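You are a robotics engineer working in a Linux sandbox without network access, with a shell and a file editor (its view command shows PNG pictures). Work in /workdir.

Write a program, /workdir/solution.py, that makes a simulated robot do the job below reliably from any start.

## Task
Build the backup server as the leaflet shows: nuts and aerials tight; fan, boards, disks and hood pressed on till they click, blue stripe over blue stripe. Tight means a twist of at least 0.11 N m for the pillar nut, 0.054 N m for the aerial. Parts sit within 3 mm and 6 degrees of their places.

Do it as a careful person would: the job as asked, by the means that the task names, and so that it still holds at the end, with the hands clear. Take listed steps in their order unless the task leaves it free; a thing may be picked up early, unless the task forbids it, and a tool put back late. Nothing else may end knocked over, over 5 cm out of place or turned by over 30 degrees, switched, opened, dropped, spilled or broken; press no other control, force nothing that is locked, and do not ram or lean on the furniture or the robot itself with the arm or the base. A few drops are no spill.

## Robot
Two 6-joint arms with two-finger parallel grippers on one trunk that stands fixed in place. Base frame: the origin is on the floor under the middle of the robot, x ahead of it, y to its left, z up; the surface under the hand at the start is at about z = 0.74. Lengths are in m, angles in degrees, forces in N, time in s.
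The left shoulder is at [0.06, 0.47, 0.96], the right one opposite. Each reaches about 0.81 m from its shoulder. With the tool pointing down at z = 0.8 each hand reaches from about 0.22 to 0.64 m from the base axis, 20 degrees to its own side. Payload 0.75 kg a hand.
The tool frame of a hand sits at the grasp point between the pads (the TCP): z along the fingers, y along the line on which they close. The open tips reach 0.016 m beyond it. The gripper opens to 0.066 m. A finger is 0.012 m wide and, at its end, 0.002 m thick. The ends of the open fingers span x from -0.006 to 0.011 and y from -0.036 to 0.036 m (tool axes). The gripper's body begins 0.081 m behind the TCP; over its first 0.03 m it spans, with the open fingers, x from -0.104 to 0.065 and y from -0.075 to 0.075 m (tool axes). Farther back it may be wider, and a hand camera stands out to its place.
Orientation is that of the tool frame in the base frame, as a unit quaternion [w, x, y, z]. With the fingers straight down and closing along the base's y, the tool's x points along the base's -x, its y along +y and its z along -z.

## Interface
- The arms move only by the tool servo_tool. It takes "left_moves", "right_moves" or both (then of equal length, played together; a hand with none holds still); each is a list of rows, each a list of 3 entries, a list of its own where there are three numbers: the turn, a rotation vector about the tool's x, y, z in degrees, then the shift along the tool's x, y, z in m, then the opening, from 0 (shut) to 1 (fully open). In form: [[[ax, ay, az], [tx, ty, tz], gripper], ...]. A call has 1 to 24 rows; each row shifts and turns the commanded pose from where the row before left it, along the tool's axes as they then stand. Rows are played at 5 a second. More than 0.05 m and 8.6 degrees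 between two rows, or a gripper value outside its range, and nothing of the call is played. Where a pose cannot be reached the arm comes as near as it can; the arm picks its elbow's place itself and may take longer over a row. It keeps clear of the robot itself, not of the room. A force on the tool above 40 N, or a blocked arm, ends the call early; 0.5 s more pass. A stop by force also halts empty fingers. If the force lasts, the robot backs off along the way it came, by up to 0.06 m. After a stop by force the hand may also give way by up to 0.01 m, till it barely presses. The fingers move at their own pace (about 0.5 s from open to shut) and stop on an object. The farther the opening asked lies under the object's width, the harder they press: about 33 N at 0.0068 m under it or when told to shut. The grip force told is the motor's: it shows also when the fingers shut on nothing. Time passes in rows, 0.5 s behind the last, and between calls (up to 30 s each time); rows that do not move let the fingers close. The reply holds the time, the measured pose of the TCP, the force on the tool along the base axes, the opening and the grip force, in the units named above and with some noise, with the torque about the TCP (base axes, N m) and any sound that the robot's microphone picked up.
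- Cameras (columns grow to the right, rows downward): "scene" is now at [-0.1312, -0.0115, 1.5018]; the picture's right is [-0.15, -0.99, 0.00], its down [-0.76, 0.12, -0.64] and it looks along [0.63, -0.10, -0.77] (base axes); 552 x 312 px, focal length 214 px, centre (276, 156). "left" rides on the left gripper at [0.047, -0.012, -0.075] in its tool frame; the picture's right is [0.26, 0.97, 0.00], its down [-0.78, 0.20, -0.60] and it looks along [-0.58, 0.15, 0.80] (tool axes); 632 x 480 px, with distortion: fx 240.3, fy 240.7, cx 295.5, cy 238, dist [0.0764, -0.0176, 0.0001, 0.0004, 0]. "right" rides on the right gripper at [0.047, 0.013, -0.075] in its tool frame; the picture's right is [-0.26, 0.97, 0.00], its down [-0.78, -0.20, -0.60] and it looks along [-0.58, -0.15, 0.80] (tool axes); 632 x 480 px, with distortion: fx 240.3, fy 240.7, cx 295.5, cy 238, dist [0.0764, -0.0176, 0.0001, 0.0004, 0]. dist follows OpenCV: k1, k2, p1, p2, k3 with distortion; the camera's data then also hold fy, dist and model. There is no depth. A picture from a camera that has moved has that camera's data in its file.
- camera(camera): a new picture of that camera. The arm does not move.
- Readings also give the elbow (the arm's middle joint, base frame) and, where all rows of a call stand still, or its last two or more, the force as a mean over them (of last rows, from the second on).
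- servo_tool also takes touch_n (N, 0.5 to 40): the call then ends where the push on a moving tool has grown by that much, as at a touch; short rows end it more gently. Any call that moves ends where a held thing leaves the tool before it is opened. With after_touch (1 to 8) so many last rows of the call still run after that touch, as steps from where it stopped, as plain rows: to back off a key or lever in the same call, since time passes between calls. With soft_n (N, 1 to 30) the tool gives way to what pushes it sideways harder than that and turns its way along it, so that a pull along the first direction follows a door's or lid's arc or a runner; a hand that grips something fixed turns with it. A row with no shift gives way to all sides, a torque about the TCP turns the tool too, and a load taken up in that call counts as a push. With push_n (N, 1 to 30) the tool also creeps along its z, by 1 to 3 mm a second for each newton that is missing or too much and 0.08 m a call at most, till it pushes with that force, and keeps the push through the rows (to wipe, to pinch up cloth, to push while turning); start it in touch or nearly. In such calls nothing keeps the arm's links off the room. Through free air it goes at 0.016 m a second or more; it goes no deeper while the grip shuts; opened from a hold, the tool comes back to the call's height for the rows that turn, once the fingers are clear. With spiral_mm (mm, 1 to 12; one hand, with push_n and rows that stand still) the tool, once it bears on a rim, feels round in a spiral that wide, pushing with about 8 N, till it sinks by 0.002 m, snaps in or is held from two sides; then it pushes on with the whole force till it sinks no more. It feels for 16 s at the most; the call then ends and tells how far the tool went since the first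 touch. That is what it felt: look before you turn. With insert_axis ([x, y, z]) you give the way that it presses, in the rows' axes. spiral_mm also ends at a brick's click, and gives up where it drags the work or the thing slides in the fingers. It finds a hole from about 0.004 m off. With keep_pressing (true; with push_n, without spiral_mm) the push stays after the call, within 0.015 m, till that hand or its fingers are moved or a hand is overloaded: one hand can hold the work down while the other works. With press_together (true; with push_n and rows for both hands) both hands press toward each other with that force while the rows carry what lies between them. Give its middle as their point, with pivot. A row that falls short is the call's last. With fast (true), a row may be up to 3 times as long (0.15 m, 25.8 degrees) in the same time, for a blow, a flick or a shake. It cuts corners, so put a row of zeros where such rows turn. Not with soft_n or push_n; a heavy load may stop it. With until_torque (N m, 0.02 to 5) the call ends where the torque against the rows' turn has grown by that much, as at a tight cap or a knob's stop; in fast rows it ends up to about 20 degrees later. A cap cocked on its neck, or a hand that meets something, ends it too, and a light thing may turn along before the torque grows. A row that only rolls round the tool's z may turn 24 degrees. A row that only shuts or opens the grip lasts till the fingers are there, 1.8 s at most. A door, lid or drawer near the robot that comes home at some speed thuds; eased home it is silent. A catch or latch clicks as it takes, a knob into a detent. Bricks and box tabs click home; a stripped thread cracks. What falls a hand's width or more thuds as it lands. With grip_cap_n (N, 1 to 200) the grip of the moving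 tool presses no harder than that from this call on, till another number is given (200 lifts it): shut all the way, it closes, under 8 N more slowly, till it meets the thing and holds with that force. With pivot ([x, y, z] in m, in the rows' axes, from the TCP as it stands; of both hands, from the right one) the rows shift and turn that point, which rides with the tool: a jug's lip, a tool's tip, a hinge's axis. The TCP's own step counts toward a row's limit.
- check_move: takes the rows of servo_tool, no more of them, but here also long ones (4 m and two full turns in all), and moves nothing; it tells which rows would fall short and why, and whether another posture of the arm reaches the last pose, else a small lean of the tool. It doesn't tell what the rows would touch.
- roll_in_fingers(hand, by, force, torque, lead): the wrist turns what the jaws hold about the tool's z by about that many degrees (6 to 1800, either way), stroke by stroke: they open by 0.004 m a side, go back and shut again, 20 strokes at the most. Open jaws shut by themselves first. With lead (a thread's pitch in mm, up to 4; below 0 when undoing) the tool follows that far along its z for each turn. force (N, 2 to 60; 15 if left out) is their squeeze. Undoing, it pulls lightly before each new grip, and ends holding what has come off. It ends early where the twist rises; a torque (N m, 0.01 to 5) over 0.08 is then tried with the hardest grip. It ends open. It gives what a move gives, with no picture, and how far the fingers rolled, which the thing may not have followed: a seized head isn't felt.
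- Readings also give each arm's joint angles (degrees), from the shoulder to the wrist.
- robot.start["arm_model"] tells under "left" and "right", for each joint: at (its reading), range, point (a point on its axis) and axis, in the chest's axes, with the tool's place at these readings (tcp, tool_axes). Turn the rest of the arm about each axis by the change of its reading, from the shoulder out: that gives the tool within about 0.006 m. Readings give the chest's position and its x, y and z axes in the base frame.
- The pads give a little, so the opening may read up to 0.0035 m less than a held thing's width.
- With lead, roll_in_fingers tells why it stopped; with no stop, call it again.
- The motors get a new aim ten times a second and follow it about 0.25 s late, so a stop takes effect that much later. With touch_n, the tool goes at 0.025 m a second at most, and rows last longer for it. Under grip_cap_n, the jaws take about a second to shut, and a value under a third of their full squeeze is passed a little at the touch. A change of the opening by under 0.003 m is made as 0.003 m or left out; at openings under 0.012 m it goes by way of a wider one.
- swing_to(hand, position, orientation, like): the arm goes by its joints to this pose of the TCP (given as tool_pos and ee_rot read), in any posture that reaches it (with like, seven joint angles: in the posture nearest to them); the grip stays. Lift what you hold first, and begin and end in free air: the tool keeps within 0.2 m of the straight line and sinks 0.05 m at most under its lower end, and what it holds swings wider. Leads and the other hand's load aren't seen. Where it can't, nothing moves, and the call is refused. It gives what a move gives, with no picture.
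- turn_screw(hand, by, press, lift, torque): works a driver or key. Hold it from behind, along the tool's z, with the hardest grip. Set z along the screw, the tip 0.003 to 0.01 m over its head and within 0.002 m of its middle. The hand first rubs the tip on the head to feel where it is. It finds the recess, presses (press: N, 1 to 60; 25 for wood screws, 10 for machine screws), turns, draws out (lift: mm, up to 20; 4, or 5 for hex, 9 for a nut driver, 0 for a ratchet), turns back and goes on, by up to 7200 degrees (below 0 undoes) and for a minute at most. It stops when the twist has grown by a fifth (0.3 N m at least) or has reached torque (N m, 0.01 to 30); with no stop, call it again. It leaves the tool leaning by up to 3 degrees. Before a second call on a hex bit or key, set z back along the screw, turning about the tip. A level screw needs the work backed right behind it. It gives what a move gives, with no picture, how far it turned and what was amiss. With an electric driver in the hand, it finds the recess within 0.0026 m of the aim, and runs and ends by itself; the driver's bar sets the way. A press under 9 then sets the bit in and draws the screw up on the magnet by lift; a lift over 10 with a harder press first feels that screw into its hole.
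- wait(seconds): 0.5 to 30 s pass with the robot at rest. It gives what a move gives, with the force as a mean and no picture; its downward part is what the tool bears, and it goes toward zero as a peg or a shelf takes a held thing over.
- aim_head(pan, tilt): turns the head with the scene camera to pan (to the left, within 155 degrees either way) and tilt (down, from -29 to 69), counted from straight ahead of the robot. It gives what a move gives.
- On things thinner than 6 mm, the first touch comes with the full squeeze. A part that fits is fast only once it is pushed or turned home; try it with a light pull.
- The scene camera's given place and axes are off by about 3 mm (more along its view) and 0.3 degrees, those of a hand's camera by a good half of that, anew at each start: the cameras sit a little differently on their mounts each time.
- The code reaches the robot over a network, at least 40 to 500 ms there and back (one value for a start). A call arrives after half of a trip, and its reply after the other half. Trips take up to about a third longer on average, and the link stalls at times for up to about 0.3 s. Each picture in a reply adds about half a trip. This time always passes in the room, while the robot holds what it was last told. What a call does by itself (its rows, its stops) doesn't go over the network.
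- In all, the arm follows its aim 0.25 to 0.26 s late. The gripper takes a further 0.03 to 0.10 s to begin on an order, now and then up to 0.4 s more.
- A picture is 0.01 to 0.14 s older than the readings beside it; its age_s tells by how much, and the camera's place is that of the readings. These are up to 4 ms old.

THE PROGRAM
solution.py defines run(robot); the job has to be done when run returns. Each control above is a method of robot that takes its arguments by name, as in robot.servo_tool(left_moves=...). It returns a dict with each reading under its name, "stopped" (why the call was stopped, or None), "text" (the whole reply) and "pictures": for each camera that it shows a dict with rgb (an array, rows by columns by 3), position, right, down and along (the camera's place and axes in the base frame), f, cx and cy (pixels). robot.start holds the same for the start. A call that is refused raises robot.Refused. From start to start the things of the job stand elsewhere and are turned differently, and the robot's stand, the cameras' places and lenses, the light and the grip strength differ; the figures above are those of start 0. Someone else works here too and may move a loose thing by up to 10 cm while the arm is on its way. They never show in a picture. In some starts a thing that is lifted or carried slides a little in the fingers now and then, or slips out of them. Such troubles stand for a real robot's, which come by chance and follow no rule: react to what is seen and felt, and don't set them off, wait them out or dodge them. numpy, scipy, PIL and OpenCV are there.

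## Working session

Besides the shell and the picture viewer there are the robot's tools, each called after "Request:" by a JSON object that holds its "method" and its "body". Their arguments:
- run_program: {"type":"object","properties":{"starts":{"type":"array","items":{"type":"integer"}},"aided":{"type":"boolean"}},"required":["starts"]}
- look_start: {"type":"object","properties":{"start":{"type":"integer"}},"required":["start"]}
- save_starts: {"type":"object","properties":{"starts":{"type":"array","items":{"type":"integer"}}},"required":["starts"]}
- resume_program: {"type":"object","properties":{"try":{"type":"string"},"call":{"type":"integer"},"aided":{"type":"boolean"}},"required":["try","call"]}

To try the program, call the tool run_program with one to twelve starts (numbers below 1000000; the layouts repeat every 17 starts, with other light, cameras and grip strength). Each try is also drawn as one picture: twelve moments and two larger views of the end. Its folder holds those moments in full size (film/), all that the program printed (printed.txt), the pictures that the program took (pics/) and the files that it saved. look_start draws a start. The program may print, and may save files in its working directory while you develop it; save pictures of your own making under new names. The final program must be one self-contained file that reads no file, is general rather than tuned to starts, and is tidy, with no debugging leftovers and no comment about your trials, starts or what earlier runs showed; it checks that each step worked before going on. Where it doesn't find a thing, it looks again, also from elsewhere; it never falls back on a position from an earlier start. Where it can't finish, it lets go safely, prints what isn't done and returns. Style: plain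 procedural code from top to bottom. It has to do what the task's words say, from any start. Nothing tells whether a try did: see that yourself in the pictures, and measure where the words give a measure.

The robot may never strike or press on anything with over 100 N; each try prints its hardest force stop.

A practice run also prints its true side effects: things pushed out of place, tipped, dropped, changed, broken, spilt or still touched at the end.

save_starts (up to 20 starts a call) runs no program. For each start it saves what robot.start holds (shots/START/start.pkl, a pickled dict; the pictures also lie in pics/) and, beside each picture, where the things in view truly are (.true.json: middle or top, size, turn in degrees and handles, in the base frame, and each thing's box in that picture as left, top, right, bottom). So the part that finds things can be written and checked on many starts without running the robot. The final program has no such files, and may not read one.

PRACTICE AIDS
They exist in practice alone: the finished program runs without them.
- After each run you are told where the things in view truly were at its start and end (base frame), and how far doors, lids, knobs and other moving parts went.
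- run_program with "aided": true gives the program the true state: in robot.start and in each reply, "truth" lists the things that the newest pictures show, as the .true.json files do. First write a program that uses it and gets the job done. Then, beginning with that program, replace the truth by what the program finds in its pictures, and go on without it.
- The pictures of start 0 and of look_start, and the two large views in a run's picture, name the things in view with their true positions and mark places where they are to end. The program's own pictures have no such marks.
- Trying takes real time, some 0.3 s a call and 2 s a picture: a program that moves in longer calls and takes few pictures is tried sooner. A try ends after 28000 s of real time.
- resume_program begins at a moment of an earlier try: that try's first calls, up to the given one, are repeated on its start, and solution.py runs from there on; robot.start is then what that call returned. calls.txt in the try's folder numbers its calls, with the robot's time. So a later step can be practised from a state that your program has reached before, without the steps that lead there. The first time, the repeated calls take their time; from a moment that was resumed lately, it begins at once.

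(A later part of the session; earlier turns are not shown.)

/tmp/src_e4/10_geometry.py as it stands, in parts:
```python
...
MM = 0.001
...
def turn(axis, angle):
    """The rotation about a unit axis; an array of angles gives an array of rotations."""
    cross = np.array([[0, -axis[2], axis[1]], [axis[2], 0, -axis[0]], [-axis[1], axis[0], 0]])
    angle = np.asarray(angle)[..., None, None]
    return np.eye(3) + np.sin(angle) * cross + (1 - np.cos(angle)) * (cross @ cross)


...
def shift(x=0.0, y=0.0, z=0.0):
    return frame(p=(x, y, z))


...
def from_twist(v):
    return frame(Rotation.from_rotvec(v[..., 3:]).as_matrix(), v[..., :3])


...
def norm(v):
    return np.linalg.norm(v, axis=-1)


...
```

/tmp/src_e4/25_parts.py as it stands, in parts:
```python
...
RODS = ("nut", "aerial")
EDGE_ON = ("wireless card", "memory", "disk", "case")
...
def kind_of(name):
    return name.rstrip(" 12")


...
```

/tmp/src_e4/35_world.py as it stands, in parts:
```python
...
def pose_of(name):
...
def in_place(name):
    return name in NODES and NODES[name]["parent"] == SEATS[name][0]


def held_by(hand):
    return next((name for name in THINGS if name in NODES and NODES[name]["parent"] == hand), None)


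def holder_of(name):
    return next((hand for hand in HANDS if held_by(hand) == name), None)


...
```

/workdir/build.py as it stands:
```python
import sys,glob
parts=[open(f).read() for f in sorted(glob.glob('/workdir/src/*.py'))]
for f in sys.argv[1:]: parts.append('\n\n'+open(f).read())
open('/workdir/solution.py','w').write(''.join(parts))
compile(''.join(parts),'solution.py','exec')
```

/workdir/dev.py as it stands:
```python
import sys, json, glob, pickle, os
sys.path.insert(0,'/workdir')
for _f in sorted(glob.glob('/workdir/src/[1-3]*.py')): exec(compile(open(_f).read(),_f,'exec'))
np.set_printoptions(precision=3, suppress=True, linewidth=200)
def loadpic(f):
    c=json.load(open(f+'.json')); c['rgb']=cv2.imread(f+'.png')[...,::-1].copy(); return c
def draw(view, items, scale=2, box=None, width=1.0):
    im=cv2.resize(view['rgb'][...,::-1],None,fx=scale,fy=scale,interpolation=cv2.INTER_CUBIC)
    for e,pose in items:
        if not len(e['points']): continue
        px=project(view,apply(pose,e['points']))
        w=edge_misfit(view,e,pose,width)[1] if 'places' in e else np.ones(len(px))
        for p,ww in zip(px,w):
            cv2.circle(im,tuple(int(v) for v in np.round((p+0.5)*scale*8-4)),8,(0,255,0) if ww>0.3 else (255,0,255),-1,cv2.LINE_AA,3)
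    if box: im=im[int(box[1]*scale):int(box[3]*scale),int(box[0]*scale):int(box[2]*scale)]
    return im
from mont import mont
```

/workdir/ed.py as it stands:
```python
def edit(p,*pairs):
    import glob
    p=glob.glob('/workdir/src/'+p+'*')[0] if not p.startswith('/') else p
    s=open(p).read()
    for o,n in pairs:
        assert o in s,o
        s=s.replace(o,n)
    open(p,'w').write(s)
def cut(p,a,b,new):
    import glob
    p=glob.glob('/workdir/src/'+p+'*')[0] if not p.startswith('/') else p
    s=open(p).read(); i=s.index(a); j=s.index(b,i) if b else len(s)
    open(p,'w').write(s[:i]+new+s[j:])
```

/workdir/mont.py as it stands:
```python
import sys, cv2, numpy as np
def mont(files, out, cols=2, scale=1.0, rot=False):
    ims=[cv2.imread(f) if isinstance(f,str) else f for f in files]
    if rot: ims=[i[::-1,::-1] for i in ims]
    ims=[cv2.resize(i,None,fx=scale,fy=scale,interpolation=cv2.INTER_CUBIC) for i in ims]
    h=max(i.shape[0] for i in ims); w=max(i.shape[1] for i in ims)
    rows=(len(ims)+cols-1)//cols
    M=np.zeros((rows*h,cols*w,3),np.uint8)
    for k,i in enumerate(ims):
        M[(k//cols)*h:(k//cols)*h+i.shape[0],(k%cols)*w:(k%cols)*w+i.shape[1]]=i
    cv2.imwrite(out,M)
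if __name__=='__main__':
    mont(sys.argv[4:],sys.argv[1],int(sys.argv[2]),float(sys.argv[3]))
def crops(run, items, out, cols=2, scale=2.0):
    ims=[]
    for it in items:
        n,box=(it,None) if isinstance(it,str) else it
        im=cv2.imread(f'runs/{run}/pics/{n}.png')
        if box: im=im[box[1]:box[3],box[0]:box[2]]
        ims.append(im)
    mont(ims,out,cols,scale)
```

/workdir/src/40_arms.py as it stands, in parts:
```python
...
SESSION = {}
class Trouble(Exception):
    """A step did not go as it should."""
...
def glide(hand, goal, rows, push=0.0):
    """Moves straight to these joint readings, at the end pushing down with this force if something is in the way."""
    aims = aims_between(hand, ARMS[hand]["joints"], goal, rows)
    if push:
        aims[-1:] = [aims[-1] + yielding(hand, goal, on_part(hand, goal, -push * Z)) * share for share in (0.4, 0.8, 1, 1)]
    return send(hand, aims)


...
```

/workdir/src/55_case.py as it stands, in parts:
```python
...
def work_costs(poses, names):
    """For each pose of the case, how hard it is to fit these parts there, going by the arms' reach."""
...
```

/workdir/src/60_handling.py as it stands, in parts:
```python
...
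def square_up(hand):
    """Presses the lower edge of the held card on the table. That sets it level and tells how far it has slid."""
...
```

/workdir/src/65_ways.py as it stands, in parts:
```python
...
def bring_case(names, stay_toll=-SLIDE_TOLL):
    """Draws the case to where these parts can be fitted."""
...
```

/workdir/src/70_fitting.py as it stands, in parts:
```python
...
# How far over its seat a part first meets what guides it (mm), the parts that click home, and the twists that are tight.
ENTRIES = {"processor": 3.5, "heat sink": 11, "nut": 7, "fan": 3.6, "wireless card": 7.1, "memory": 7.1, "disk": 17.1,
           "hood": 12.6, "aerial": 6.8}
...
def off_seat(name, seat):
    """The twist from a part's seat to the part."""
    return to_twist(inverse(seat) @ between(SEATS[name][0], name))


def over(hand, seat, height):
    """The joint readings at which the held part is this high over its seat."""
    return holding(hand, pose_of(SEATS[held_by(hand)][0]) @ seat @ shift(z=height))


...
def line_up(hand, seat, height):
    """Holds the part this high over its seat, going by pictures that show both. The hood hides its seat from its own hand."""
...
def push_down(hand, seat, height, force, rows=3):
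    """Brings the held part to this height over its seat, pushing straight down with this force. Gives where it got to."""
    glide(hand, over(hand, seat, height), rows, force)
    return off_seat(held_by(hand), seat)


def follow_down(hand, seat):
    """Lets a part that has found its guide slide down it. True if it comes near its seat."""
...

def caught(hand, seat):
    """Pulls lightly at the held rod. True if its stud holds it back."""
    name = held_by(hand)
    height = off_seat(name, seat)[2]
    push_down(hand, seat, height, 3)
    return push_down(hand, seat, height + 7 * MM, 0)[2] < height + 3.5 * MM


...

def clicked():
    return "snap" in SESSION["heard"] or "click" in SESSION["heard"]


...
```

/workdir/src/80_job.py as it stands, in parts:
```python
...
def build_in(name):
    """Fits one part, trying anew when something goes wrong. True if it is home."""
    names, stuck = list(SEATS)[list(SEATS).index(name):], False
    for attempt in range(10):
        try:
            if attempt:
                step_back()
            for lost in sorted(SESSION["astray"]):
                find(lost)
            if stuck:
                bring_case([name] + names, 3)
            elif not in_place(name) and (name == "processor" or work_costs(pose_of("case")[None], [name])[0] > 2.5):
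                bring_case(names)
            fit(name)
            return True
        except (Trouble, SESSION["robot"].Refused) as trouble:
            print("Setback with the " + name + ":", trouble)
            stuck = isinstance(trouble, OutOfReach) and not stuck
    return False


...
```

```bash
cd /workdir && cat ed.py && cat > /tmp/e1.py <<'EOF'
from ed import *
cut('70', 'def caught(hand, seat):', 'def clicked():', '''def stud_height(hand, seat):
    """Sets the held rod on its stud, well off the middle. Gives how high over its seat that is."""
    entry = ENTRIES[kind_of(held_by(hand))] * MM
    top = max(entry, push_down(hand, seat @ shift(y=3.7 * MM), entry - 1.5 * MM, 2, 5)[2])
    glide(hand, over(hand, seat, top + 2.5 * MM), 4)
    return top


def enter(hand, seat):
    """Touches the part down lightly, each time a little elsewhere, till it goes in. Gives the seat as it was felt."""
    name = held_by(hand)
    kind, entry, correction = kind_of(name), ENTRIES[kind_of(name)] * MM, np.zeros(6)
    SESSION["heard"], is_rod = "", kind in RODS
    for attempt in range(12):
        if attempt % 6 == 3 and kind in EDGE_ON:
            square_up(hand)
        if attempt % 3 == 0:
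            line_up(hand, seat, entry + (5 if is_rod else 3) * MM)
            top = stud_height(hand, seat) if is_rod else entry
        aim = seat @ shift(*turn(Z, 2.4 * attempt) @ X * (0.25 * MM * attempt * (attempt % 3 > 0)))
        off = push_down(hand, aim @ from_twist(correction), top - 3.5 * MM, 2 * is_rod, 5) + correction
        felt = aim @ shift(*off[:2])
        if is_rod and off[2] < top - 2 * MM and norm(off_seat(name, seat)[:2]) < 4 * MM:
            return felt
        if not is_rod and off[2] < top - 1.3 * MM and follow_down(hand, felt):
            return felt
        correction -= 0.4 * np.clip(off, -3 * MM, 3 * MM) * (1, 1, 0, 0, 0, 0)
        top = max(top, off[2]) if is_rod else top
        glide(hand, over(hand, seat, max(top, off[2]) + 2.5 * MM), 4)
    raise Trouble("the " + name + " does not go in")


''')
edit('70', ('"nut": 7, "fan"', '"nut": 6.8, "fan"'))
edit('80', ('''            elif not in_place(name) and (name == "processor" or work_costs(pose_of("case")[None], [name])[0] > 2.5):
                bring_case(names)''', '''            elif not in_place(name) and not holder_of(name):
                if name == "processor" or work_costs(pose_of("case")[None], [name])[0] > 2.5:
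                    bring_case(names)'''))
EOF
PYTHONPATH=. python3 /tmp/e1.py && sed -i '/^def caught/d' mock.py && sed -n '/^def stud_height/,/^def clicked/p' src/70_fitting.py | head -50 && time python3 mock.py 1 && cat allmock.sh && cat src/47_search.py
```

```text
def edit(p,*pairs):
    import glob
    p=glob.glob('/workdir/src/'+p+'*')[0] if not p.startswith('/') else p
    s=open(p).read()
    for o,n in pairs:
        assert o in s,o
        s=s.replace(o,n)
    open(p,'w').write(s)
def cut(p,a,b,new):
    import glob
    p=glob.glob('/workdir/src/'+p+'*')[0] if not p.startswith('/') else p
    s=open(p).read(); i=s.index(a); j=s.index(b,i) if b else len(s)
    open(p,'w').write(s[:i]+new+s[j:])
def stud_height(hand, seat):
    """Sets the held rod on its stud, well off the middle. Gives how high over its seat that is."""
    entry = ENTRIES[kind_of(held_by(hand))] * MM
    top = max(entry, push_down(hand, seat @ shift(y=3.7 * MM), entry - 1.5 * MM, 2, 5)[2])
    glide(hand, over(hand, seat, top + 2.5 * MM), 4)
    return top


def enter(hand, seat):
    """Touches the part down lightly, each time a little elsewhere, till it goes in. Gives the seat as it was felt."""
    name = held_by(hand)
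    kind, entry, correction = kind_of(name), ENTRIES[kind_of(name)] * MM, np.zeros(6)
    SESSION["heard"], is_rod = "", kind in RODS
    for attempt in range(12):
        if attempt % 6 == 3 and kind in EDGE_ON:
            square_up(hand)
        if attempt % 3 == 0:
            line_up(hand, seat, entry + (5 if is_rod else 3) * MM)
            top = stud_height(hand, seat) if is_rod else entry
        aim = seat @ shift(*turn(Z, 2.4 * attempt) @ X * (0.25 * MM * attempt * (attempt % 3 > 0)))
        off = push_down(hand, aim @ from_twist(correction), top - 3.5 * MM, 2 * is_rod, 5) + correction
        felt = aim @ shift(*off[:2])
        if is_rod and off[2] < top - 2 * MM and norm(off_seat(name, seat)[:2]) < 4 * MM:
            return felt
        if not is_rod and off[2] < top - 1.3 * MM and follow_down(hand, felt):
            return felt
        correction -= 0.4 * np.clip(off, -3 * MM, 3 * MM) * (1, 1, 0, 0, 0, 0)
        top = max(top, off[2]) if is_rod else top
        glide(hand, over(hand, seat, max(top, off[2]) + 2.5 * MM), 4)
    raise Trouble("the " + name + " does not go in")


def clicked():
1 heat:l0 v fan:l0 v case:r32@77 ->0.38,0.06,-112 proc:l-16 heat:l0 nut :r-52 v nut :l0 nut :r-82 v nut :r-44 v nut :l0 fan:l0 cards hood:r16 aeri:r-40 aeri:l0 aeri:r0 OK | calls 723 rows 4013 est 1381s cpu 60
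export OMP_NUM_THREADS=1 OPENBLAS_NUM_THREADS=1
(python3 mock.py 23 0 1 2 3 4 5 7 8 > /tmp/a.txt 2>&1 &  python3 mock.py 9 10 11 12 13 14 15 16 > /tmp/b.txt 2>&1; wait; cat /tmp/a.txt /tmp/b.txt); python3 -c "
from mont import mont
mont([f'/tmp/plan{s}.png' for s in (0,1,2,3,4,5,23,7,8,9,10,11,12,13,14,15,16)],'v/a.png',4,0.9)"


# ---------------------------------------------------------------- searching the table

CELL = 3 * MM
CELLS = np.stack(np.meshgrid(np.arange(0.14, 0.72, CELL), np.arange(-0.45, 0.60, CELL), indexing="ij"), -1)
LYING = {"nut": at(-20, 0, 4.46) @ spin(Y, 82.3 * DEG), "aerial": at(-40, 0, 7.1) @ spin(Y, 91.8 * DEG)}
# The colour that gives a thing away, the height at which it shows (mm), and the turns that its patch leaves open.
SIGNS = {"case": ("board", 10, (0, 180)), "hood": ("hood", 86, (0, 180)), "card holder": ("wood", 14, (0, 180)),
         "peg holder": ("wood", 14, (0, 180)), "fan": ("red", 10, (0, 22, 45, 67)), "nut": ("brass", 8, (0, 180)),
         "heat sink": ("fins", 20, (0, 22, 45, 67, 90, 112, 135, 157)), "processor": ("board", 2, (0,)),
         "aerial": ("black", 8, (0, 180))}


def rests_of(name):
    """The ways in which a thing may rest on the table."""
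    return ([LYING[kind_of(name)]] if kind_of(name) in LYING else []) + [np.eye(4)]


def tint(rgb):
    """Redness, blueness and brightness, as logarithms against the table's colour."""
    level = np.log((np.asarray(rgb, np.float32) + 8) / (np.array(LOOKS["table"][0], np.float32) + 8))
    return np.stack([level[..., 0] - level[..., 1], level[..., 2] - level[..., 1], level[..., 1]], -1)


def likeness(view, look):
    """How much each pixel looks like this material, from 0 to 1."""
    if "tint" not in view:
        view["tint"] = tint(view["image"] / view["gain"].astype(np.float32))
    aim = tint(LOOKS["table" if look == "fins" else look][0])
    colour, strength = view["tint"][..., :2], norm(aim[:2])
    if strength < 0.2:
        off = (view["tint"] - aim) / (0.07 + 0.1 * strength, 0.07 + 0.1 * strength, {"table": 0.5, "hood": 0.3}.get(look, 0.7))
    else:
        along, across = colour @ aim[:2] / strength, colour @ (aim[1], -aim[0]) / strength
        off = np.dstack([np.log(np.maximum(along, 1e-3) / strength) / (0.45 if look == "wood" else 0.75),
                         np.arctan2(across, along) / 0.25, (view["tint"][..., 2] - aim[2]) / 0.8])
    like = np.exp(-0.5 * (np.square(np.square(off))).sum(-1)).astype(np.float32)
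    if look == "fins":
        grey = np.log(view["rgb"].mean(-1, dtype=np.float32) + 20)
        stripes = cv2.medianBlur(cv2.blur(np.abs(grey - cv2.medianBlur(grey, 5)), (3, 3)), 5)
        like = cv2.blur(like, (5, 5)) * np.clip(stripes / 0.04 - 0.5, 0, 1)
    return like


def camera_of(view):
    node = NODES[view["hand"]]
    return tool_pose(view["hand"], view["joints"] + node["offsets"]) @ NODES[view["hand"] + " camera"]["pose"]


def table_map(views, look, height):
    """For each cell of the table, the best likeness that any view shows at this height over it."""
    points = np.dstack([CELLS, np.full(CELLS.shape[:2], TABLE_Z + height)])
    best = np.zeros(CELLS.shape[:2], np.float32)
    for view in views:
        seen = apply(inverse(camera_of(view)), points)
        pixels = project(view, seen)
        best = np.maximum(best, sample(likeness(view, look), pixels) * (in_picture(view, pixels) & (seen[..., 2] > 0.05)))
    return best


def stencil(shape, rest, look):
    """The thing from above: positive where it has this look, negative on a band round that patch."""
    size = int(np.abs(apply(rest, [shape["low"], shape["high"]])).max() * 1.5 / CELL + 7)
    inside = np.zeros((2 * size + 1, 2 * size + 1), np.uint8)
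    for solid in [solid for solid in shape["solids"] if solid["look"] == look or solid["seen"] == 1]:
        outline = apply(rest, solid_corners(solid))[:, 1::-1] / CELL + size
        cv2.fillConvexPoly(inside, cv2.convexHull(np.round(outline * 16).astype(np.int32)), int(solid["look"] == look), shift=4)
    outer = cv2.fillConvexPoly(inside.copy(), cv2.convexHull(cv2.findNonZero(inside)), 1)
    band = cv2.dilate(outer, np.ones((11, 11))) - cv2.dilate(outer, np.ones((3, 3)))
    return (inside / inside.sum() - band / band.sum()).astype(np.float32)


def likely_places(name, views, rest, count):
    """The poses on the table at which the views show the most of the thing's colour."""
    look, height, turns = SIGNS[kind_of(name)]
    found = table_map(views, look, height * MM)
    for other in THINGS:
        if other in NODES and not rides_on(other, name) and pose_of(other)[2, 3] < TABLE_Z + 0.05:
            local = apply(inverse(pose_of(other)), np.dstack([CELLS, np.full(found.shape, pose_of(other)[2, 3])]))
            if SIGNS.get(kind_of(other), ("",))[0] == look or kind_of(other) in ("hood", "disk"):
                found[((local > shape_of(other)["low"] - CELL) & (local < shape_of(other)["high"] + CELL)).all(-1)] = 0
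    kernel = stencil(shape_of(name), rest, look)
    yaws = np.arange(0, 360 if name == "case" else 180, 5 if len(turns) < 3 else 30)
    middle = (len(kernel) // 2,) * 2
    scores = np.array([cv2.filter2D(found, -1, cv2.warpAffine(kernel, cv2.getRotationMatrix2D(middle, float(yaw), 1), kernel.shape),
                                    borderType=cv2.BORDER_CONSTANT) for yaw in yaws])
    best, places = scores.max(0), []
    while len(places) < count and best.max() > 0.15:
        cell = np.unravel_index(best.argmax(), best.shape)
        places.append([flat(*CELLS[cell], (yaws[scores[:, cell[0], cell[1]].argmax()] + extra) * DEG) for extra in turns])
        best[norm(CELLS - CELLS[cell]) < 0.025] = 0
    return places


def best_first(views, name):
    worth = [shown(view, name) for view in views]
    return [views[i] for i in np.argsort(worth)[::-1] if worth[i] > 0.05 * max(worth)]


def support(view, name):
    """The share of a thing's edges that the view shows at their places."""
    eye = inverse(pose_of(recall(view)["hand"] + " camera"))
    pose = eye @ pose_of(name)
    edges = visible_edges(view, shape_of(name), pose, bodies_in(view), eye[:3, 2])
    if len(edges["points"]) < 8:
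        return 0.25
    find_edges(view, edges, pose, 4)
    return edge_misfit(view, edges, pose, 2.5)[1].mean()


def stored_in(holder):
    return [part for part in STORES if STORES[part][0] == holder and part not in SESSION["taken"]]


def lay(name, place, rest, shifts, turns):
    """Notes a thing as resting on the table; a holder is noted with its parts."""
    rolls = kind_of(name) in RODS and rest[2, 2] < 0.9
    note(name, None, place @ rest,
         spread_about(inverse(rest), (shifts, shifts, 7 if rolls else 0.2), (0.1, 15 if rolls else 0.1, turns)))
    for part in stored_in(name):
        note(part, name, STORES[part][1], spread((0.5, 0.5, 0.2), 1.0))


def on_top(name, place, rest):
    """The place, lifted till the thing lies on what is there."""
    lifted = frame(p=np.outer(np.arange(0, 0.11, 2 * MM), Z)) @ place
    return lifted[(clearance(lifted @ rest, balls_of(name), [name], table=False) > -1.5 * MM).argmax()]


def has_twin(name):
    """True if a thing is noted just where another of its kind is known to be."""
    return any(kind_of(twin) == kind_of(name) and norm(between(twin, name)[:3, 3]) < 8 * MM
               for twin in THINGS if twin in NODES and twin != name)


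def trial_places(name, views, rest):
    """Fits a thing at its likely places. Gives each one that a view bears out, with its score."""
    trials, turns = [], 3 if name in LARGE else 9
    for places in likely_places(name, views, rest, 3):
        if name not in LARGE:
            tops = [on_top(name, place, rest) for place in places]
            places = [top for top in tops if top[2, 3] > TABLE_Z + 4 * MM] + places
        lay(name, places[0], rest, 4, turns)
        for view in best_first(views, name)[:1 if name in LARGE else 2]:
            for place in places:
                lay(name, place, rest, 4, turns)
                fit = fit_thing(recall(view), name)
                if fit is not None and fit["share"] > 0.3:
                    NODES[name]["pose"] = pose_of(view["hand"] + " camera") @ fit["pose"]
                    shares = [fit["share"]] + [support(view, part) for part in stored_in(name)]
                    score = np.mean(shares) * (1 - 5 / len(fit["edges"]["points"]))
                    trials.append((0 if has_twin(name) else score, place, rest, turns))
        if trials and max(trial[0] for trial in trials) > 0.62:
            break
    return trials


def search(name, views, rests):
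    """Looks for a thing anywhere on the table, resting in one of these ways, and notes it. False if no view shows it."""
    before = {key: dict(node) for key, node in NODES.items()}
    trials = [trial for rest in rests for trial in trial_places(name, views, rest) if trial[0] > 0.36]
    if not trials:
        NODES.clear()
        NODES.update(before)
        return False
    place, rest, turns = max(trials, key=lambda trial: trial[0])[1:]
    lay(name, place, rest, 4, turns)
    for view in best_first(views, name):
        notice(recall(view), name)
    return True


def ground(name):
    """Takes in that a loose part touches what lies under it."""
    drops = np.arange(6, -12, -0.25) * MM
    clear = clearance(frame(p=np.outer(drops, Z)) @ pose_of(name), balls_of(name), [name]) > 0
    if clear[0] and not clear[-1]:
        level = frame(pose_of(name)[:3, :3].T)
        insist(None, name, above(pose_of(name), drops[clear.argmin()]), spread_about(level, (50, 50, 0.4), 90))


def think_again(views):
    """Goes through the views once more from the present estimate, which is now near enough for every fit."""
    DOUBT[:] = 0
    for hand in HANDS:
        loosen(hand, WOBBLE)
        loosen(hand + " camera", MOUNT_DOUBT)
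        loosen(hand + " joints", 0.15 * OFFSETS_DOUBT)
    calibrate(views)
    found = [name for name in THINGS if name in NODES and NODES[name]["parent"] is None]
    for name in found:
        rest = rests_of(name)[0]
        lay(name, pose_of(name) @ inverse(rest), rest, 4, 3)
    for name in found:
        for view in best_first(views, name):
            notice(recall(view), name)
        if kind_of(name) in RODS:
            ground(name)


def covered(name, margin, pose=None):
    """The cells of the table that lie under a thing or within this margin of it."""
    shape, pose = shape_of(name), pose_of(name) if pose is None else pose
    corners = apply(pose, shape["low"] + (shape["high"] - shape["low"]) * np.array(list(np.ndindex(2, 2, 2))))
    cells = np.zeros(CELLS.shape[:2], np.uint8)
    cv2.fillConvexPoly(cells, cv2.convexHull(np.round((corners[:, :2] - CELLS[0, 0])[:, ::-1] / CELL).astype(np.int32)), 1)
    return cv2.distanceTransform(1 - cells, cv2.DIST_L2, 5) * CELL <= margin


def map_the_table(views):
    """Notes for each cell how far it is from the table's edges and from things that are no part of the job."""
    bare = table_map(views, "table", 0) > 0.3
    under = np.any([covered(name, 0) for name in THINGS], axis=0)
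    rows, columns = np.flatnonzero(under.any(1)), np.flatnonzero(under.any(0))
    SESSION["far"] = CELLS[rows[-1], 0, 0] + 0.01
    bare |= np.any([covered(name, 0.045 if name == "hood" else 0.02) for name in THINGS], axis=0)
    near = np.flatnonzero(bare[:, columns[0]:columns[-1]].mean(1) > 0.75)[0]
    bare[:near] = bare[rows[-1] + 4:] = bare[:, :max(columns[0] - 3, 0)] = False
    bare = cv2.medianBlur(bare.astype(np.uint8), 5)
    SESSION["bare"] = cv2.distanceTransform(np.pad(bare, 1), cv2.DIST_L2, 5)[1:-1, 1:-1] * CELL


def camera_at(x, y, z, tip, swivel):
    """A hand's camera that looks down, tipped forward and swivelled by so many degrees."""
    return frame(turn(Z, swivel * DEG) @ turn(Y, -tip * DEG) @ np.array([[0, 1, 0], [1, 0, 0], [0, 0, -1]]), (x, y, z))


LOOKOUTS = ({"left": ((0.30, 0.13, 1.09, 22, 0), (0.31, 0.10, 1.12, 48, -10), (0.33, 0.33, 1.12, 50, 5), (0.29, 0.32, 1.13, 28, 0)),
             "right": ((0.30, -0.13, 1.09, 20, 0), (0.28, -0.06, 1.12, 38, 10), (0.34, -0.14, 1.12, 52, 0))},
            {"left": ((0.42, 0.19, 1.08, 38, -30), (0.47, 0.32, 1.08, 34, 0), (0.29, 0.05, 1.08, 24, -20), (0.38, 0.46, 1.10, 25, 0)),
             "right": ((0.42, -0.19, 1.08, 38, 30), (0.47, -0.33, 1.08, 32, 10), (0.30, -0.30, 1.08, 15, 0))})


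def views_from(lookouts):
    views = []
    for hand in HANDS:
        if held_by(hand) != "hood":
            park(other(hand))
            for lookout in lookouts[hand]:
                travel(hand, joints_for(hand, camera_at(*lookout) @ inverse(MOUNTS[hand])))
                views.append(take_view(hand))
            park(hand)
    return views


def first_survey():
    """Finds all that the job needs, and maps the table."""
    views = []
    for lookouts in LOOKOUTS:
        views += views_from(lookouts)
        calibrate(views)
        missing = [name for name in LARGE + ("fan", "heat sink", "nut 1", "nut 2")
                   if name not in NODES and not search(name, views, rests_of(name)[:1])]
        if not missing:
            think_again(views)
            map_the_table(views)
        back_to_now()
        if not missing:
            return
    raise Trouble("not found: " + ", ".join(missing))


def still_near(name, views):
    """Looks for a thing within a few centimetres of where it was."""
    face = face_of(name)
    return any([notice(recall(view), face, creep(shifts, shifts / 2), name)
                for view, shifts in zip(best_first(views, face), (8, 2, 2))])


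def sits_on_seat(name):
    """True if a part stands on its seat, whether fast or not."""
    offs = np.array([to_twist(pose) for pose in inverse(SEATS[name][1]) @ between(SEATS[name][0], name) @ seat_turns(name)])
    return norm(offs * (1, 1, 0.5, 0.02, 0.02, 0.01)).min() < 3.5 * MM


def find_again(name, views):
    """Notes where the views show a thing that has gone astray. False if they do not."""
    if name in NODES and (name in LARGE or NODES[name]["parent"] in THINGS) and still_near(name, views):
        return True
    if face_of(name) != name:
        seat = SEATS["hood"][1]
        if not search("hood", views, [seat]):
            return False
        note("case", None, pose_of("hood") @ inverse(seat), creep(2, 1))
        note("hood", "case", seat, spread(0.2, 0.1))
        return True
    if kind_of(name) not in SIGNS or not search(name, views, rests_of(name)):
        return name in NODES and still_near(name, views)
    SESSION["taken"].add(name)
    if name in SEATS and SEATS[name][0] in NODES and sits_on_seat(name):
        attach(name, SEATS[name][0])
    elif kind_of(name) in RODS:
        ground(name)
    return True


def find(name):
    """Looks all over the table for a thing that has gone astray."""
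    was, views = pose_of(name)[:3, 3] if name in NODES else np.zeros(3), []
    for lookouts in LOOKOUTS:
        views += views_from(lookouts)
        found = find_again(name, views)
        back_to_now()
        if found:
            SESSION["astray"].remove(name)
            if norm(pose_of(name)[:3, 3] - was) < 5 * MM:
                SESSION["dim"].add(name)
            return
    raise Trouble("the " + name + " is nowhere to be seen")
real	1m0.475s
user	1m25.429s
sys	0m0.815s
```

```bash
cd /workdir && python3 build.py exp/dev.py exp/fitlog.py && cat exp/fitlog.py | head -30
```

```text
def rel(n,seat): t=off_seat(n,seat); return np.round(np.r_[t[:3]/MM,t[3:]/DEG],1)
def inhand(h): return tw(NODES[held_by(h)]['pose']@ARMS[h]['grip']['pose']) if held_by(h) else None
_roll=roll
def roll(h,angle,*a):
    r=_roll(h,angle,*a); log('     roll %.0f twist %.2f w %.1f'%(angle/DEG,twist_on(h),ARMS[h]['width']/MM)); return r
_push=push_down
def push_down(h,seat,height,force,*a):
    r=_push(h,seat,height,force,*a); n=held_by(h); log('     push to %.1f %dN ->'%(height/MM,force),rel(n,SEATS[n][1])[:3],np.round(r[3:]/DEG,1),state(h)); return r
_watch=watch
def watch(h):
    n=held_by(h); a=rel(n,SEATS[n][1]); _watch(h); log('   WATCH',n,a,'->',rel(n,SEATS[n][1]))
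_wrap('square_up',lambda h:inhand(h)); _wrap('start_thread',lambda h,s:state(h)); _wrap('take_again',lambda h,n,*a:(state(h),np.round(between(h,n)[:3,3]/MM,1),truth(n)))
_wrap('line_up',lambda h,*a:inhand(h)); _wrap('find',lambda n:(np.round(pose_of(n)[:3,3]/MM),truth(n))); _wrap('lose'); _wrap('set_down'); _wrap('step_back')
_wrap('draw_case',lambda p:(tw(inverse(pose_of('case'))@p[-1]),truth('case')))
_look=look
def look(h,*n):
    v=_look(h,*n); k=held_by(h)
    if k=='case': T=pose_of(k); log('     carrying',np.round(np.r_[T[:3,3]/MM,heading(T)/DEG,T[2,:2]/DEG],1),inhand(h),'load %.1f'%ARMS[h]['load'],state(h),truth(k))
    elif k: log('     held',k,inhand(h),truth(k))
    return v
_move=move; MOVES=[]
def move(h,stops,pace=0.03,free=True):
    import inspect
    q0=ARMS[h]['joints'].copy(); sl=ARMS[h]['slack'].copy(); _move(h,stops,pace,free); a=ARMS[h]
    e=jacobian(h,stops[-1])[:3]@(a['joints']-stops[-1])
    with open('moves.pkl','ab') as f: pickle.dump(dict(n=_N[0],hand=h,start=([q0]+stops)[-2],q0=q0,goal=stops[-1],aim=a['aim'].copy(),got=a['joints'].copy(),slack=sl,load=a['load'],wrench=on_part(h,stops[-1],a['load']*Z),held=held_by(h),free=free,pace=pace,by=inspect.stack()[1].function),f)
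_build_in=build_in
def build_in(n):
    t=time.time(); c=_N[0]; r=_build_in(n); log('BUILT',n,r,'calls',_N[0]-c,'real %.0f'%(time.time()-t),truth(n)); save('done '+n); return r
_print=print
```

Request:
{"method": "run_program", "body": {"starts": [51,53,54,55], "aided": true}}

```text
start 51: the program crashed; ended at 1636 s after 801 calls; force stops 0; side effects: server hood is still touched; picture: runs/047_start51/film.png
truly, at the start (base frame, m): server case middle [0.513, -0.009, 0.757], turned -96.0 degrees; processor middle [0.313, -0.097, 0.764], turned -91.0 degrees; heat sink middle [0.309, 0.056, 0.753], turned -94.0 degrees; pillar nut middle [0.382, -0.076, 0.747], turned 24.0 degrees; pillar nut middle [0.234, -0.302, 0.747], turned -164.0 degrees; cooling fan middle [0.331, -0.011, 0.746], turned -92.0 degrees; memory module middle [0.359, 0.197, 0.769], turned -85.0 degrees; memory module middle [0.363, 0.153, 0.769], turned -85.0 degrees; wireless card middle [0.298, 0.17, 0.77], turned -85.0 degrees; hard disk middle [0.476, 0.206, 0.789], turned -85.0 degrees; hard disk middle [0.479, 0.162, 0.789], turned -85.0 degrees; server hood middle [0.461, -0.218, 0.792], turned -2.0 degrees; aerial middle [0.312, -0.234, 0.796], turned -91.0 degrees; aerial middle [0.311, -0.279, 0.796], turned -91.0 degrees; slotted holder middle [0.41, 0.179, 0.754], turned -85.0 degrees; peg holder middle [0.312, -0.184, 0.751], turned -91.0 degrees
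truly, at the end (base frame, m): server case middle [0.311, 0.032, 0.757], turned 175.0 degrees; heat sink middle [0.345, 0.028, 0.775], turned -5.0 degrees; pillar nut middle [0.348, 0.073, 0.783], turned -110.0 degrees; wireless card middle [0.384, 0.08, 0.768], turned 175.0 degrees; hard disk middle [0.267, 0.036, 0.787], turned 175.0 degrees; hard disk middle [0.235, 0.038, 0.787], turned 175.0 degrees; server hood middle [0.312, 0.03, 0.843], turned 175.0 degrees; aerial middle [0.312, -0.234, 0.796], turned -91.0 degrees; aerial middle [0.311, -0.279, 0.796], turned -91.0 degrees; slotted holder middle [0.41, 0.18, 0.754], turned -85.0 degrees; peg holder middle [0.312, -0.184, 0.751], turned -91.0 degrees; webcam middle [0.375, 0.375, 0.749], turned -6.0 degrees; usb hub middle [0.505, 0.38, 0.748], turned 5.0 degrees; brown pizza box inner wall middle [0.435, 0.474, 0.741], turned to -0.0 degrees (shut 90.0, open 0.0); brown pizza box wall top middle [0.435, 0.502, 0.741], turned to -0.0 degrees (shut 90.0, open 0.0); brown pizza box left front ear middle [0.328, 0.531, 0.741], turned to -0.0 degrees (shut 90.0, open 0.0)
truly, parts that move: brown pizza box left front ear turns from 90 (shut) to 0 (open) degrees: -0 at the start, -0 to -0 on the way, -0 at the end; brown pizza box inner wall turns from 90 (shut) to 0 (open) degrees: -0 at the start, -0 to -0 on the way, -0 at the end; brown pizza box wall top turns from 90 (shut) to 0 (open) degrees: -0 at the start, -0 to -0 on the way, -0 at the end
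as
Traceback (most recent call last):
  File "solution.py", line 2312, in build_in
    fit(name)
    ~~~^^^^^^
  File "solution.py", line 2273, in fit
    felt = enter(hand, seat)
  File "solution.py", line 2155, in enter
    line_up(hand, seat, entry + (5 if is_rod else 3) * MM)
    ~~~~~~~^^^^^^^^^^^^^^^^^^^^^^^^^^^^^^^^^^^^^^^^^^^^^^^
  File "solution.py", line 2406, in g
    log(fname,*[d(x) for x in a]); t=time.time(); r=f(*a,**k)
                                                    ~^^^^^^^^
  File "solution.py", line 2115, in line_up
    watch(hand)
    ~~~~~^^^^^^
  File "solution.py", line 2424, in watch
    n=held_by(h); a=rel(n,SEATS[n][1]); _watch(h); log('   WATCH',n,a,'->',rel(n,SEATS[n][1]))
                                        ~~~~~~^^^
  File "solution.py", line 2103, in watch
    notice(look(watcher, SEATS[name][0]), name, slip(hand, 1.5, 2))
           ~~~~^^^^^^^^^^^^^^^^^^^^^^^^^
  File "solution.py", line 2430, in look
    v=_look(h,*n); k=held_by(h)
  File "solution.py", line 1215, in look
    make_sure(view, name)
    ~~~~~~~~~^^^^^^^^^^^^
  File "solution.py", line 1202, in make_sure
    lose(root)
    ~~~~^^^^^^
  File "solution.py", line 2406, in g
    log(fname,*[d(x) for x in a]); t=time.time(); r=f(*a,**k)
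                                                    ~^^^^^^^^
  File "solution.py", line 787, in lose
    raise Trouble("the " + name + " is not where it was")
<run_path>.Trouble: the case is not where it was

During handling of the above exception, another exception occurred:

Traceback (most recent call last):
  File "solution.py", line 2345, in run
    while undone and build_in(undone[0]):
                     ~~~~~~~~^^^^^^^^^^^
  File "solution.py", line 2442, in build_in
    t=time.time(); c=_N[0]; r=_build_in(n); log('BUILT',n,r,'calls',_N[0]-c,'real %.0f'%(time.time()-t),truth(n)); save('done '+n); return r
                              ~~~~~~~~~^^^
  File "solution.py", line 2315, in build_in
    print("Setback with the " + name + ":", trouble)
    ~~~~~^^^^^^^^^^^^^^^^^^^^^^^^^^^^^^^^^^^^^^^^^^^
  File "solution.py", line 2449, in print
    if _SET[0]>=MAXSET[0]: raise RuntimeError('too many setbacks')
                           ^^^^^^^^^^^^^^^^^^^^^^^^^^^^^^^^^^^^^^^
RuntimeError: too many setbacks

start 53: the program crashed; ended at 1282 s after 704 calls; force stops 0; side effects: none; picture: runs/047_start53/film.png
truly, at the start (base frame, m): server case middle [0.599, 0.05, 0.757], turned 0.0 degrees; processor middle [0.357, -0.026, 0.764], turned -88.0 degrees; heat sink middle [0.442, 0.122, 0.753], turned -6.0 degrees; pillar nut middle [0.567, 0.16, 0.747], turned 75.0 degrees; pillar nut middle [0.338, 0.152, 0.747], turned -118.0 degrees; cooling fan middle [0.365, 0.057, 0.746], turned 8.0 degrees; memory module middle [0.487, 0.291, 0.769], turned -84.0 degrees; memory module middle [0.492, 0.247, 0.769], turned -84.0 degrees; wireless card middle [0.427, 0.263, 0.77], turned -84.0 degrees; hard disk middle [0.604, 0.302, 0.789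], turned -84.0 degrees; hard disk middle [0.608, 0.258, 0.789], turned -84.0 degrees; server hood middle [0.569, -0.158, 0.792], turned -23.0 degrees; aerial middle [0.361, -0.163, 0.796], turned -88.0 degrees; aerial middle [0.363, -0.208, 0.796], turned -88.0 degrees; peg holder middle [0.36, -0.113, 0.751], turned -88.0 degrees; webcam middle [0.475, 0.425, 0.749], turned -6.0 degrees
truly, at the end (base frame, m): server case middle [0.442, 0.107, 0.757], turned 17.0 degrees; heat sink middle [0.41, 0.098, 0.775], turned 17.0 degrees; pillar nut middle [0.423, 0.056, 0.783], turned 72.0 degrees; cooling fan middle [0.41, 0.098, 0.79], turned 17.0 degrees; memory module middle [0.367, 0.085, 0.767], turned 17.0 degrees; memory module middle [0.455, 0.111, 0.768], turned 17.0 degrees; wireless card middle [0.393, 0.035, 0.768], turned 17.0 degrees; hard disk middle [0.484, 0.124, 0.794], turned 17.0 degrees; hard disk middle [0.608, 0.258, 0.789], turned -84.0 degrees; server hood middle [0.569, -0.158, 0.792], turned -23.0 degrees; aerial middle [0.359, -0.163, 0.796], turned -86.0 degrees; aerial middle [0.362, -0.208, 0.796], turned -86.0 degrees; slotted holder middle [0.538, 0.274, 0.754], turned -84.0 degrees; peg holder middle [0.356, -0.114, 0.751], turned -86.0 degrees; webcam middle [0.475, 0.425, 0.749], turned -6.0 degrees; leaflet middle [0.822, 0.132, 0.873], turned -91.0 degrees
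truly, parts that move: brown pizza box left front ear turns from 90 (shut) to 0 (open) degrees: -0 at the start, -0 to -0 on the way, -0 at the end
[569] Setback with the disk 1: the disk 1 has not clicked
[587] Setback with the disk 1: the disk 1 has not clicked
[610] Setback with the disk 1: the disk 1 has not clicked
[628] Setback with the disk 1: the disk 1 has not clicked
[646] Setback with the disk 1: the disk 1 has not clicked
[665] Setback with the disk 1: the disk 1 has not clicked
[683] Setback with the disk 1: the disk 1 has not clicked
[704] Setback with the disk 1: the disk 1 has not clicked
Traceback (most recent call last):
  File "solution.py", line 2312, in build_in
    fit(name)
    ~~~^^^^^^
  File "solution.py", line 2282, in fit
    press_home(hand, seat, felt)
    ~~~~~~~~~~^^^^^^^^^^^^^^^^^^
  File "solution.py", line 2188, in press_home
    raise Trouble("the " + name + " has not clicked")
<run_path>.Trouble: the disk 1 has not clicked

During handling of the above exception, another exception occurred:

Traceback (most recent call last):
  File "solution.py", line 2345, in run
    while undone and build_in(undone[0]):
                     ~~~~~~~~^^^^^^^^^^^
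  File "solution.py", line 2442, in build_in
    t=time.time(); c=_N[0]; r=_build_in(n); log('BUILT',n,r,'calls',_N[0]-c,'real %.0f'%(time.time()-t),truth(n)); save('done '+n); return r
                              ~~~~~~~~~^^^
  File "solution.py", line 2315, in build_in
    print("Setback with the " + name + ":", trouble)
    ~~~~~^^^^^^^^^^^^^^^^^^^^^^^^^^^^^^^^^^^^^^^^^^^
  File "solution.py", line 2449, in print
    if _SET[0]>=MAXSET[0]: raise RuntimeError('too many setbacks')
                           ^^^^^^^^^^^^^^^^^^^^^^^^^^^^^^^^^^^^^^^
RuntimeError: too many setbacks

start 54: the program crashed; ended at 1526 s after 822 calls; force stops 0; side effects: server aerial0 is still touched; picture: runs/047_start54/film.png
truly, at the start (base frame, m): server case middle [0.547, 0.045, 0.757], turned -92.0 degrees; processor middle [0.318, -0.053, 0.764], turned -82.0 degrees; heat sink middle [0.342, 0.106, 0.753], turned -90.0 degrees; pillar nut middle [0.394, 0.161, 0.747], turned -158.0 degrees; pillar nut middle [0.382, -0.191, 0.747], turned 4.0 degrees; cooling fan middle [0.413, -0.054, 0.746], turned -97.0 degrees; memory module middle [0.43, 0.277, 0.769], turned -95.0 degrees; memory module middle [0.426, 0.233, 0.769], turned -95.0 degrees; wireless card middle [0.366, 0.261, 0.77], turned -95.0 degrees; hard disk middle [0.547, 0.267, 0.789], turned -95.0 degrees; hard disk middle [0.543, 0.223, 0.789], turned -95.0 degrees; server hood middle [0.544, -0.185, 0.792], turned -5.0 degrees; aerial middle [0.338, -0.189, 0.796], turned -82.0 degrees; aerial middle [0.344, -0.234, 0.796], turned -82.0 degrees; slotted holder middle [0.478, 0.251, 0.754], turned -95.0 degrees; peg holder middle [0.331, -0.14, 0.751], turned -82.0 degrees
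truly, at the end (base frame, m): server case middle [0.337, 0.102, 0.757], turned 93.0 degrees; server hood middle [0.337, 0.102, 0.802], turned 93.0 degrees; aerial middle [0.289, 0.027, 0.924], turned 33.0 degrees; aerial middle [0.344, -0.234, 0.796], turned -82.0 degrees; peg holder middle [0.331, -0.14, 0.751], turned -82.0 degrees; webcam middle [0.425, 0.425, 0.749], turned -6.0 degrees; brown pizza box left front ear middle [0.378, 0.581, 0.741], turned to -0.0 degrees (shut 90.0, open 0.0); slotted holder middle [0.478, 0.251, 0.754], turned -95.0 degrees; brown pizza box inner wall middle [0.485, 0.524, 0.741], turned to -0.0 degrees (shut 90.0, open 0.0); brown pizza box wall top middle [0.485, 0.552, 0.741], turned to -0.0 degrees (shut 90.0, open 0.0); brown pizza box front wall middle [0.485, 0.581, 0.741], turned to -0.0 degrees (shut 90.0, open 0.0); brown pizza box left side middle [0.378, 0.688, 0.741], turned to -0.0 degrees (shut 90.0, open 0.0); usb hub middle [0.555, 0.43, 0.748], turned 5.0 degrees; brown pizza box middle [0.485, 0.688, 0.741], turned 0.0 degrees; brown pizza box right front ear middle [0.592, 0.581, 0.741], turned to -0.0 degrees (shut 90.0, open 0.0)
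truly, parts that move: brown pizza box left front ear turns from 90 (shut) to 0 (open) degrees: -0 at the start, -0 to -0 on the way, -0 at the end; brown pizza box inner wall turns from 90 (shut) to 0 (open) degrees: -0 at the start, -0 to -0 on the way, -0 at the end; brown pizza box wall top turns from 90 (shut) to 0 (open) degrees: -0 at the start, -0 to -0 on the way, -0 at the end; brown pizza box front wall turns from 90 (shut) to 0 (open) degrees: -0 at the start, -0 to -0 on the way, -0 at the end; brown pizza box left side turns from 90 (shut) to 0 (open) degrees: -0 at the start, -0 to -0 on the way, -0 at the end; brown pizza box right front ear turns from 90 (shut) to 0 (open) degrees: -0 at the start, -0 to -0 on the way, -0 at the end
case is not where it was
[706] Setback with the hood: the case is not where it was
[726] Setback with the hood: the case is not where it was
[780] Setback with the aerial 1: the case is not where it was
[801] Setback with the aerial 1: the case is not where it was
[822] Setback with the aerial 1: the case is not where it was
Traceback (most recent call last):
  File "solution.py", line 2312, in build_in
    fit(name)
    ~~~^^^^^^
  File "solution.py", line 2273, in fit
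    felt = enter(hand, seat)
  File "solution.py", line 2155, in enter
    line_up(hand, seat, entry + (5 if is_rod else 3) * MM)
    ~~~~~~~^^^^^^^^^^^^^^^^^^^^^^^^^^^^^^^^^^^^^^^^^^^^^^^
  File "solution.py", line 2406, in g
    log(fname,*[d(x) for x in a]); t=time.time(); r=f(*a,**k)
                                                    ~^^^^^^^^
  File "solution.py", line 2113, in line_up
    look(hand, *bases)
    ~~~~^^^^^^^^^^^^^^
  File "solution.py", line 2430, in look
    v=_look(h,*n); k=held_by(h)
  File "solution.py", line 1215, in look
    make_sure(view, name)
    ~~~~~~~~~^^^^^^^^^^^^
  File "solution.py", line 1202, in make_sure
    lose(root)
    ~~~~^^^^^^
  File "solution.py", line 2406, in g
    log(fname,*[d(x) for x in a]); t=time.time(); r=f(*a,**k)
                                                    ~^^^^^^^^
  File "solution.py", line 787, in lose
    raise Trouble("the " + name + " is not where it was")
<run_path>.Trouble: the case is not where it was

During handling of the above exception, another exception occurred:

Traceback (most recent call last):
  File "solution.py", line 2345, in run
    while undone and build_in(undone[0]):
                     ~~~~~~~~^^^^^^^^^^^
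  File "solution.py", line 2442, in build_in
    t=time.time(); c=_N[0]; r=_build_in(n); log('BUILT',n,r,'calls',_N[0]-c,'real %.0f'%(time.time()-t),truth(n)); save('done '+n); return r
                              ~~~~~~~~~^^^
  File "solution.py", line 2315, in build_in
    print("Setback with the " + name + ":", trouble)
    ~~~~~^^^^^^^^^^^^^^^^^^^^^^^^^^^^^^^^^^^^^^^^^^^
  File "solution.py", line 2449, in print
    if _SET[0]>=MAXSET[0]: raise RuntimeError('too many setbacks')
                           ^^^^^^^^^^^^^^^^^^^^^^^^^^^^^^^^^^^^^^^
RuntimeError: too many setbacks

start 55: the program crashed; ended at 1276 s after 672 calls; force stops 0; side effects: none; picture: runs/047_start55/film.png
truly, at the start (base frame, m): server case middle [0.478, 0.067, 0.757], turned 92.0 degrees; processor middle [0.351, 0.012, 0.764], turned -89.0 degrees; heat sink middle [0.339, 0.17, 0.753], turned -162.0 degrees; pillar nut middle [0.308, -0.23, 0.747], turned 170.0 degrees; pillar nut middle [0.294, -0.178, 0.747], turned -96.0 degrees; cooling fan middle [0.319, 0.28, 0.746], turned -115.0 degrees; memory module middle [0.456, 0.328, 0.769], turned -95.0 degrees; memory module middle [0.452, 0.284, 0.769], turned -95.0 degrees; wireless card middle [0.391, 0.312, 0.77], turned -95.0 degrees; hard disk middle [0.573, 0.317, 0.789], turned -95.0 degrees; hard disk middle [0.568, 0.273, 0.789], turned -95.0 degrees; server hood middle [0.536, -0.127, 0.792], turned 0.0 degrees; aerial middle [0.354, -0.125, 0.796], turned -89.0 degrees; aerial middle [0.355, -0.17, 0.796], turned -89.0 degrees; peg holder middle [0.353, -0.075, 0.751], turned -89.0 degrees; slotted holder middle [0.503, 0.301, 0.754], turned -95.0 degrees
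truly, at the end (base frame, m): server case middle [0.401, 0.16, 0.757], turned 76.0 degrees; heat sink middle [0.393, 0.129, 0.775], turned 76.0 degrees; pillar nut middle [0.351, 0.139, 0.783], turned 59.0 degrees; pillar nut middle [0.436, 0.118, 0.783], turned 62.0 degrees; cooling fan middle [0.393, 0.129, 0.79], turned -103.0 degrees; memory module middle [0.382, 0.084, 0.767], turned 77.0 degrees; memory module middle [0.404, 0.173, 0.767], turned 77.0 degrees; wireless card middle [0.438, 0.081, 0.768], turned 76.0 degrees; hard disk middle [0.408, 0.205, 0.794], turned 76.0 degrees; hard disk middle [0.569, 0.273, 0.789], turned -96.0 degrees; server hood middle [0.536, -0.127, 0.792], turned 0.0 degrees; aerial middle [0.354, -0.125, 0.796], turned -89.0 degrees; aerial middle [0.355, -0.17, 0.796], turned -89.0 degrees; slotted holder middle [0.504, 0.302, 0.754], turned -96.0 degrees; webcam middle [0.425, 0.475, 0.749], turned -6.0 degrees; peg holder middle [0.353, -0.075, 0.751], turned -89.0 degrees
truly, parts that move: brown pizza box left front ear turns from 90 (shut) to 0 (open) degrees: -0 at the start, -0 to -0 on the way, -0 at the end
[545] Setback with the disk 1: the disk 1 has not clicked
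[564] Setback with the disk 1: the disk 1 has not clicked
[582] Setback with the disk 1: the disk 1 has not clicked
[600] Setback with the disk 1: the disk 1 has not clicked
[618] Setback with the disk 1: the disk 1 has not clicked
[636] Setback with the disk 1: the disk 1 has not clicked
[654] Setback with the disk 1: the disk 1 has not clicked
[672] Setback with the disk 1: the disk 1 has not clicked
Traceback (most recent call last):
  File "solution.py", line 2312, in build_in
    fit(name)
    ~~~^^^^^^
  File "solution.py", line 2282, in fit
    press_home(hand, seat, felt)
    ~~~~~~~~~~^^^^^^^^^^^^^^^^^^
  File "solution.py", line 2188, in press_home
    raise Trouble("the " + name + " has not clicked")
<run_path>.Trouble: the disk 1 has not clicked

During handling of the above exception, another exception occurred:

Traceback (most recent call last):
  File "solution.py", line 2345, in run
    while undone and build_in(undone[0]):
                     ~~~~~~~~^^^^^^^^^^^
  File "solution.py", line 2442, in build_in
    t=time.time(); c=_N[0]; r=_build_in(n); log('BUILT',n,r,'calls',_N[0]-c,'real %.0f'%(time.time()-t),truth(n)); save('done '+n); return r
                              ~~~~~~~~~^^^
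  File "solution.py", line 2315, in build_in
    print("Setback with the " + name + ":", trouble)
    ~~~~~^^^^^^^^^^^^^^^^^^^^^^^^^^^^^^^^^^^^^^^^^^^
  File "solution.py", line 2449, in print
    if _SET[0]>=MAXSET[0]: raise RuntimeError('too many setbacks')
                           ^^^^^^^^^^^^^^^^^^^^^^^^^^^^^^^^^^^^^^^
RuntimeError: too many setbacks
```

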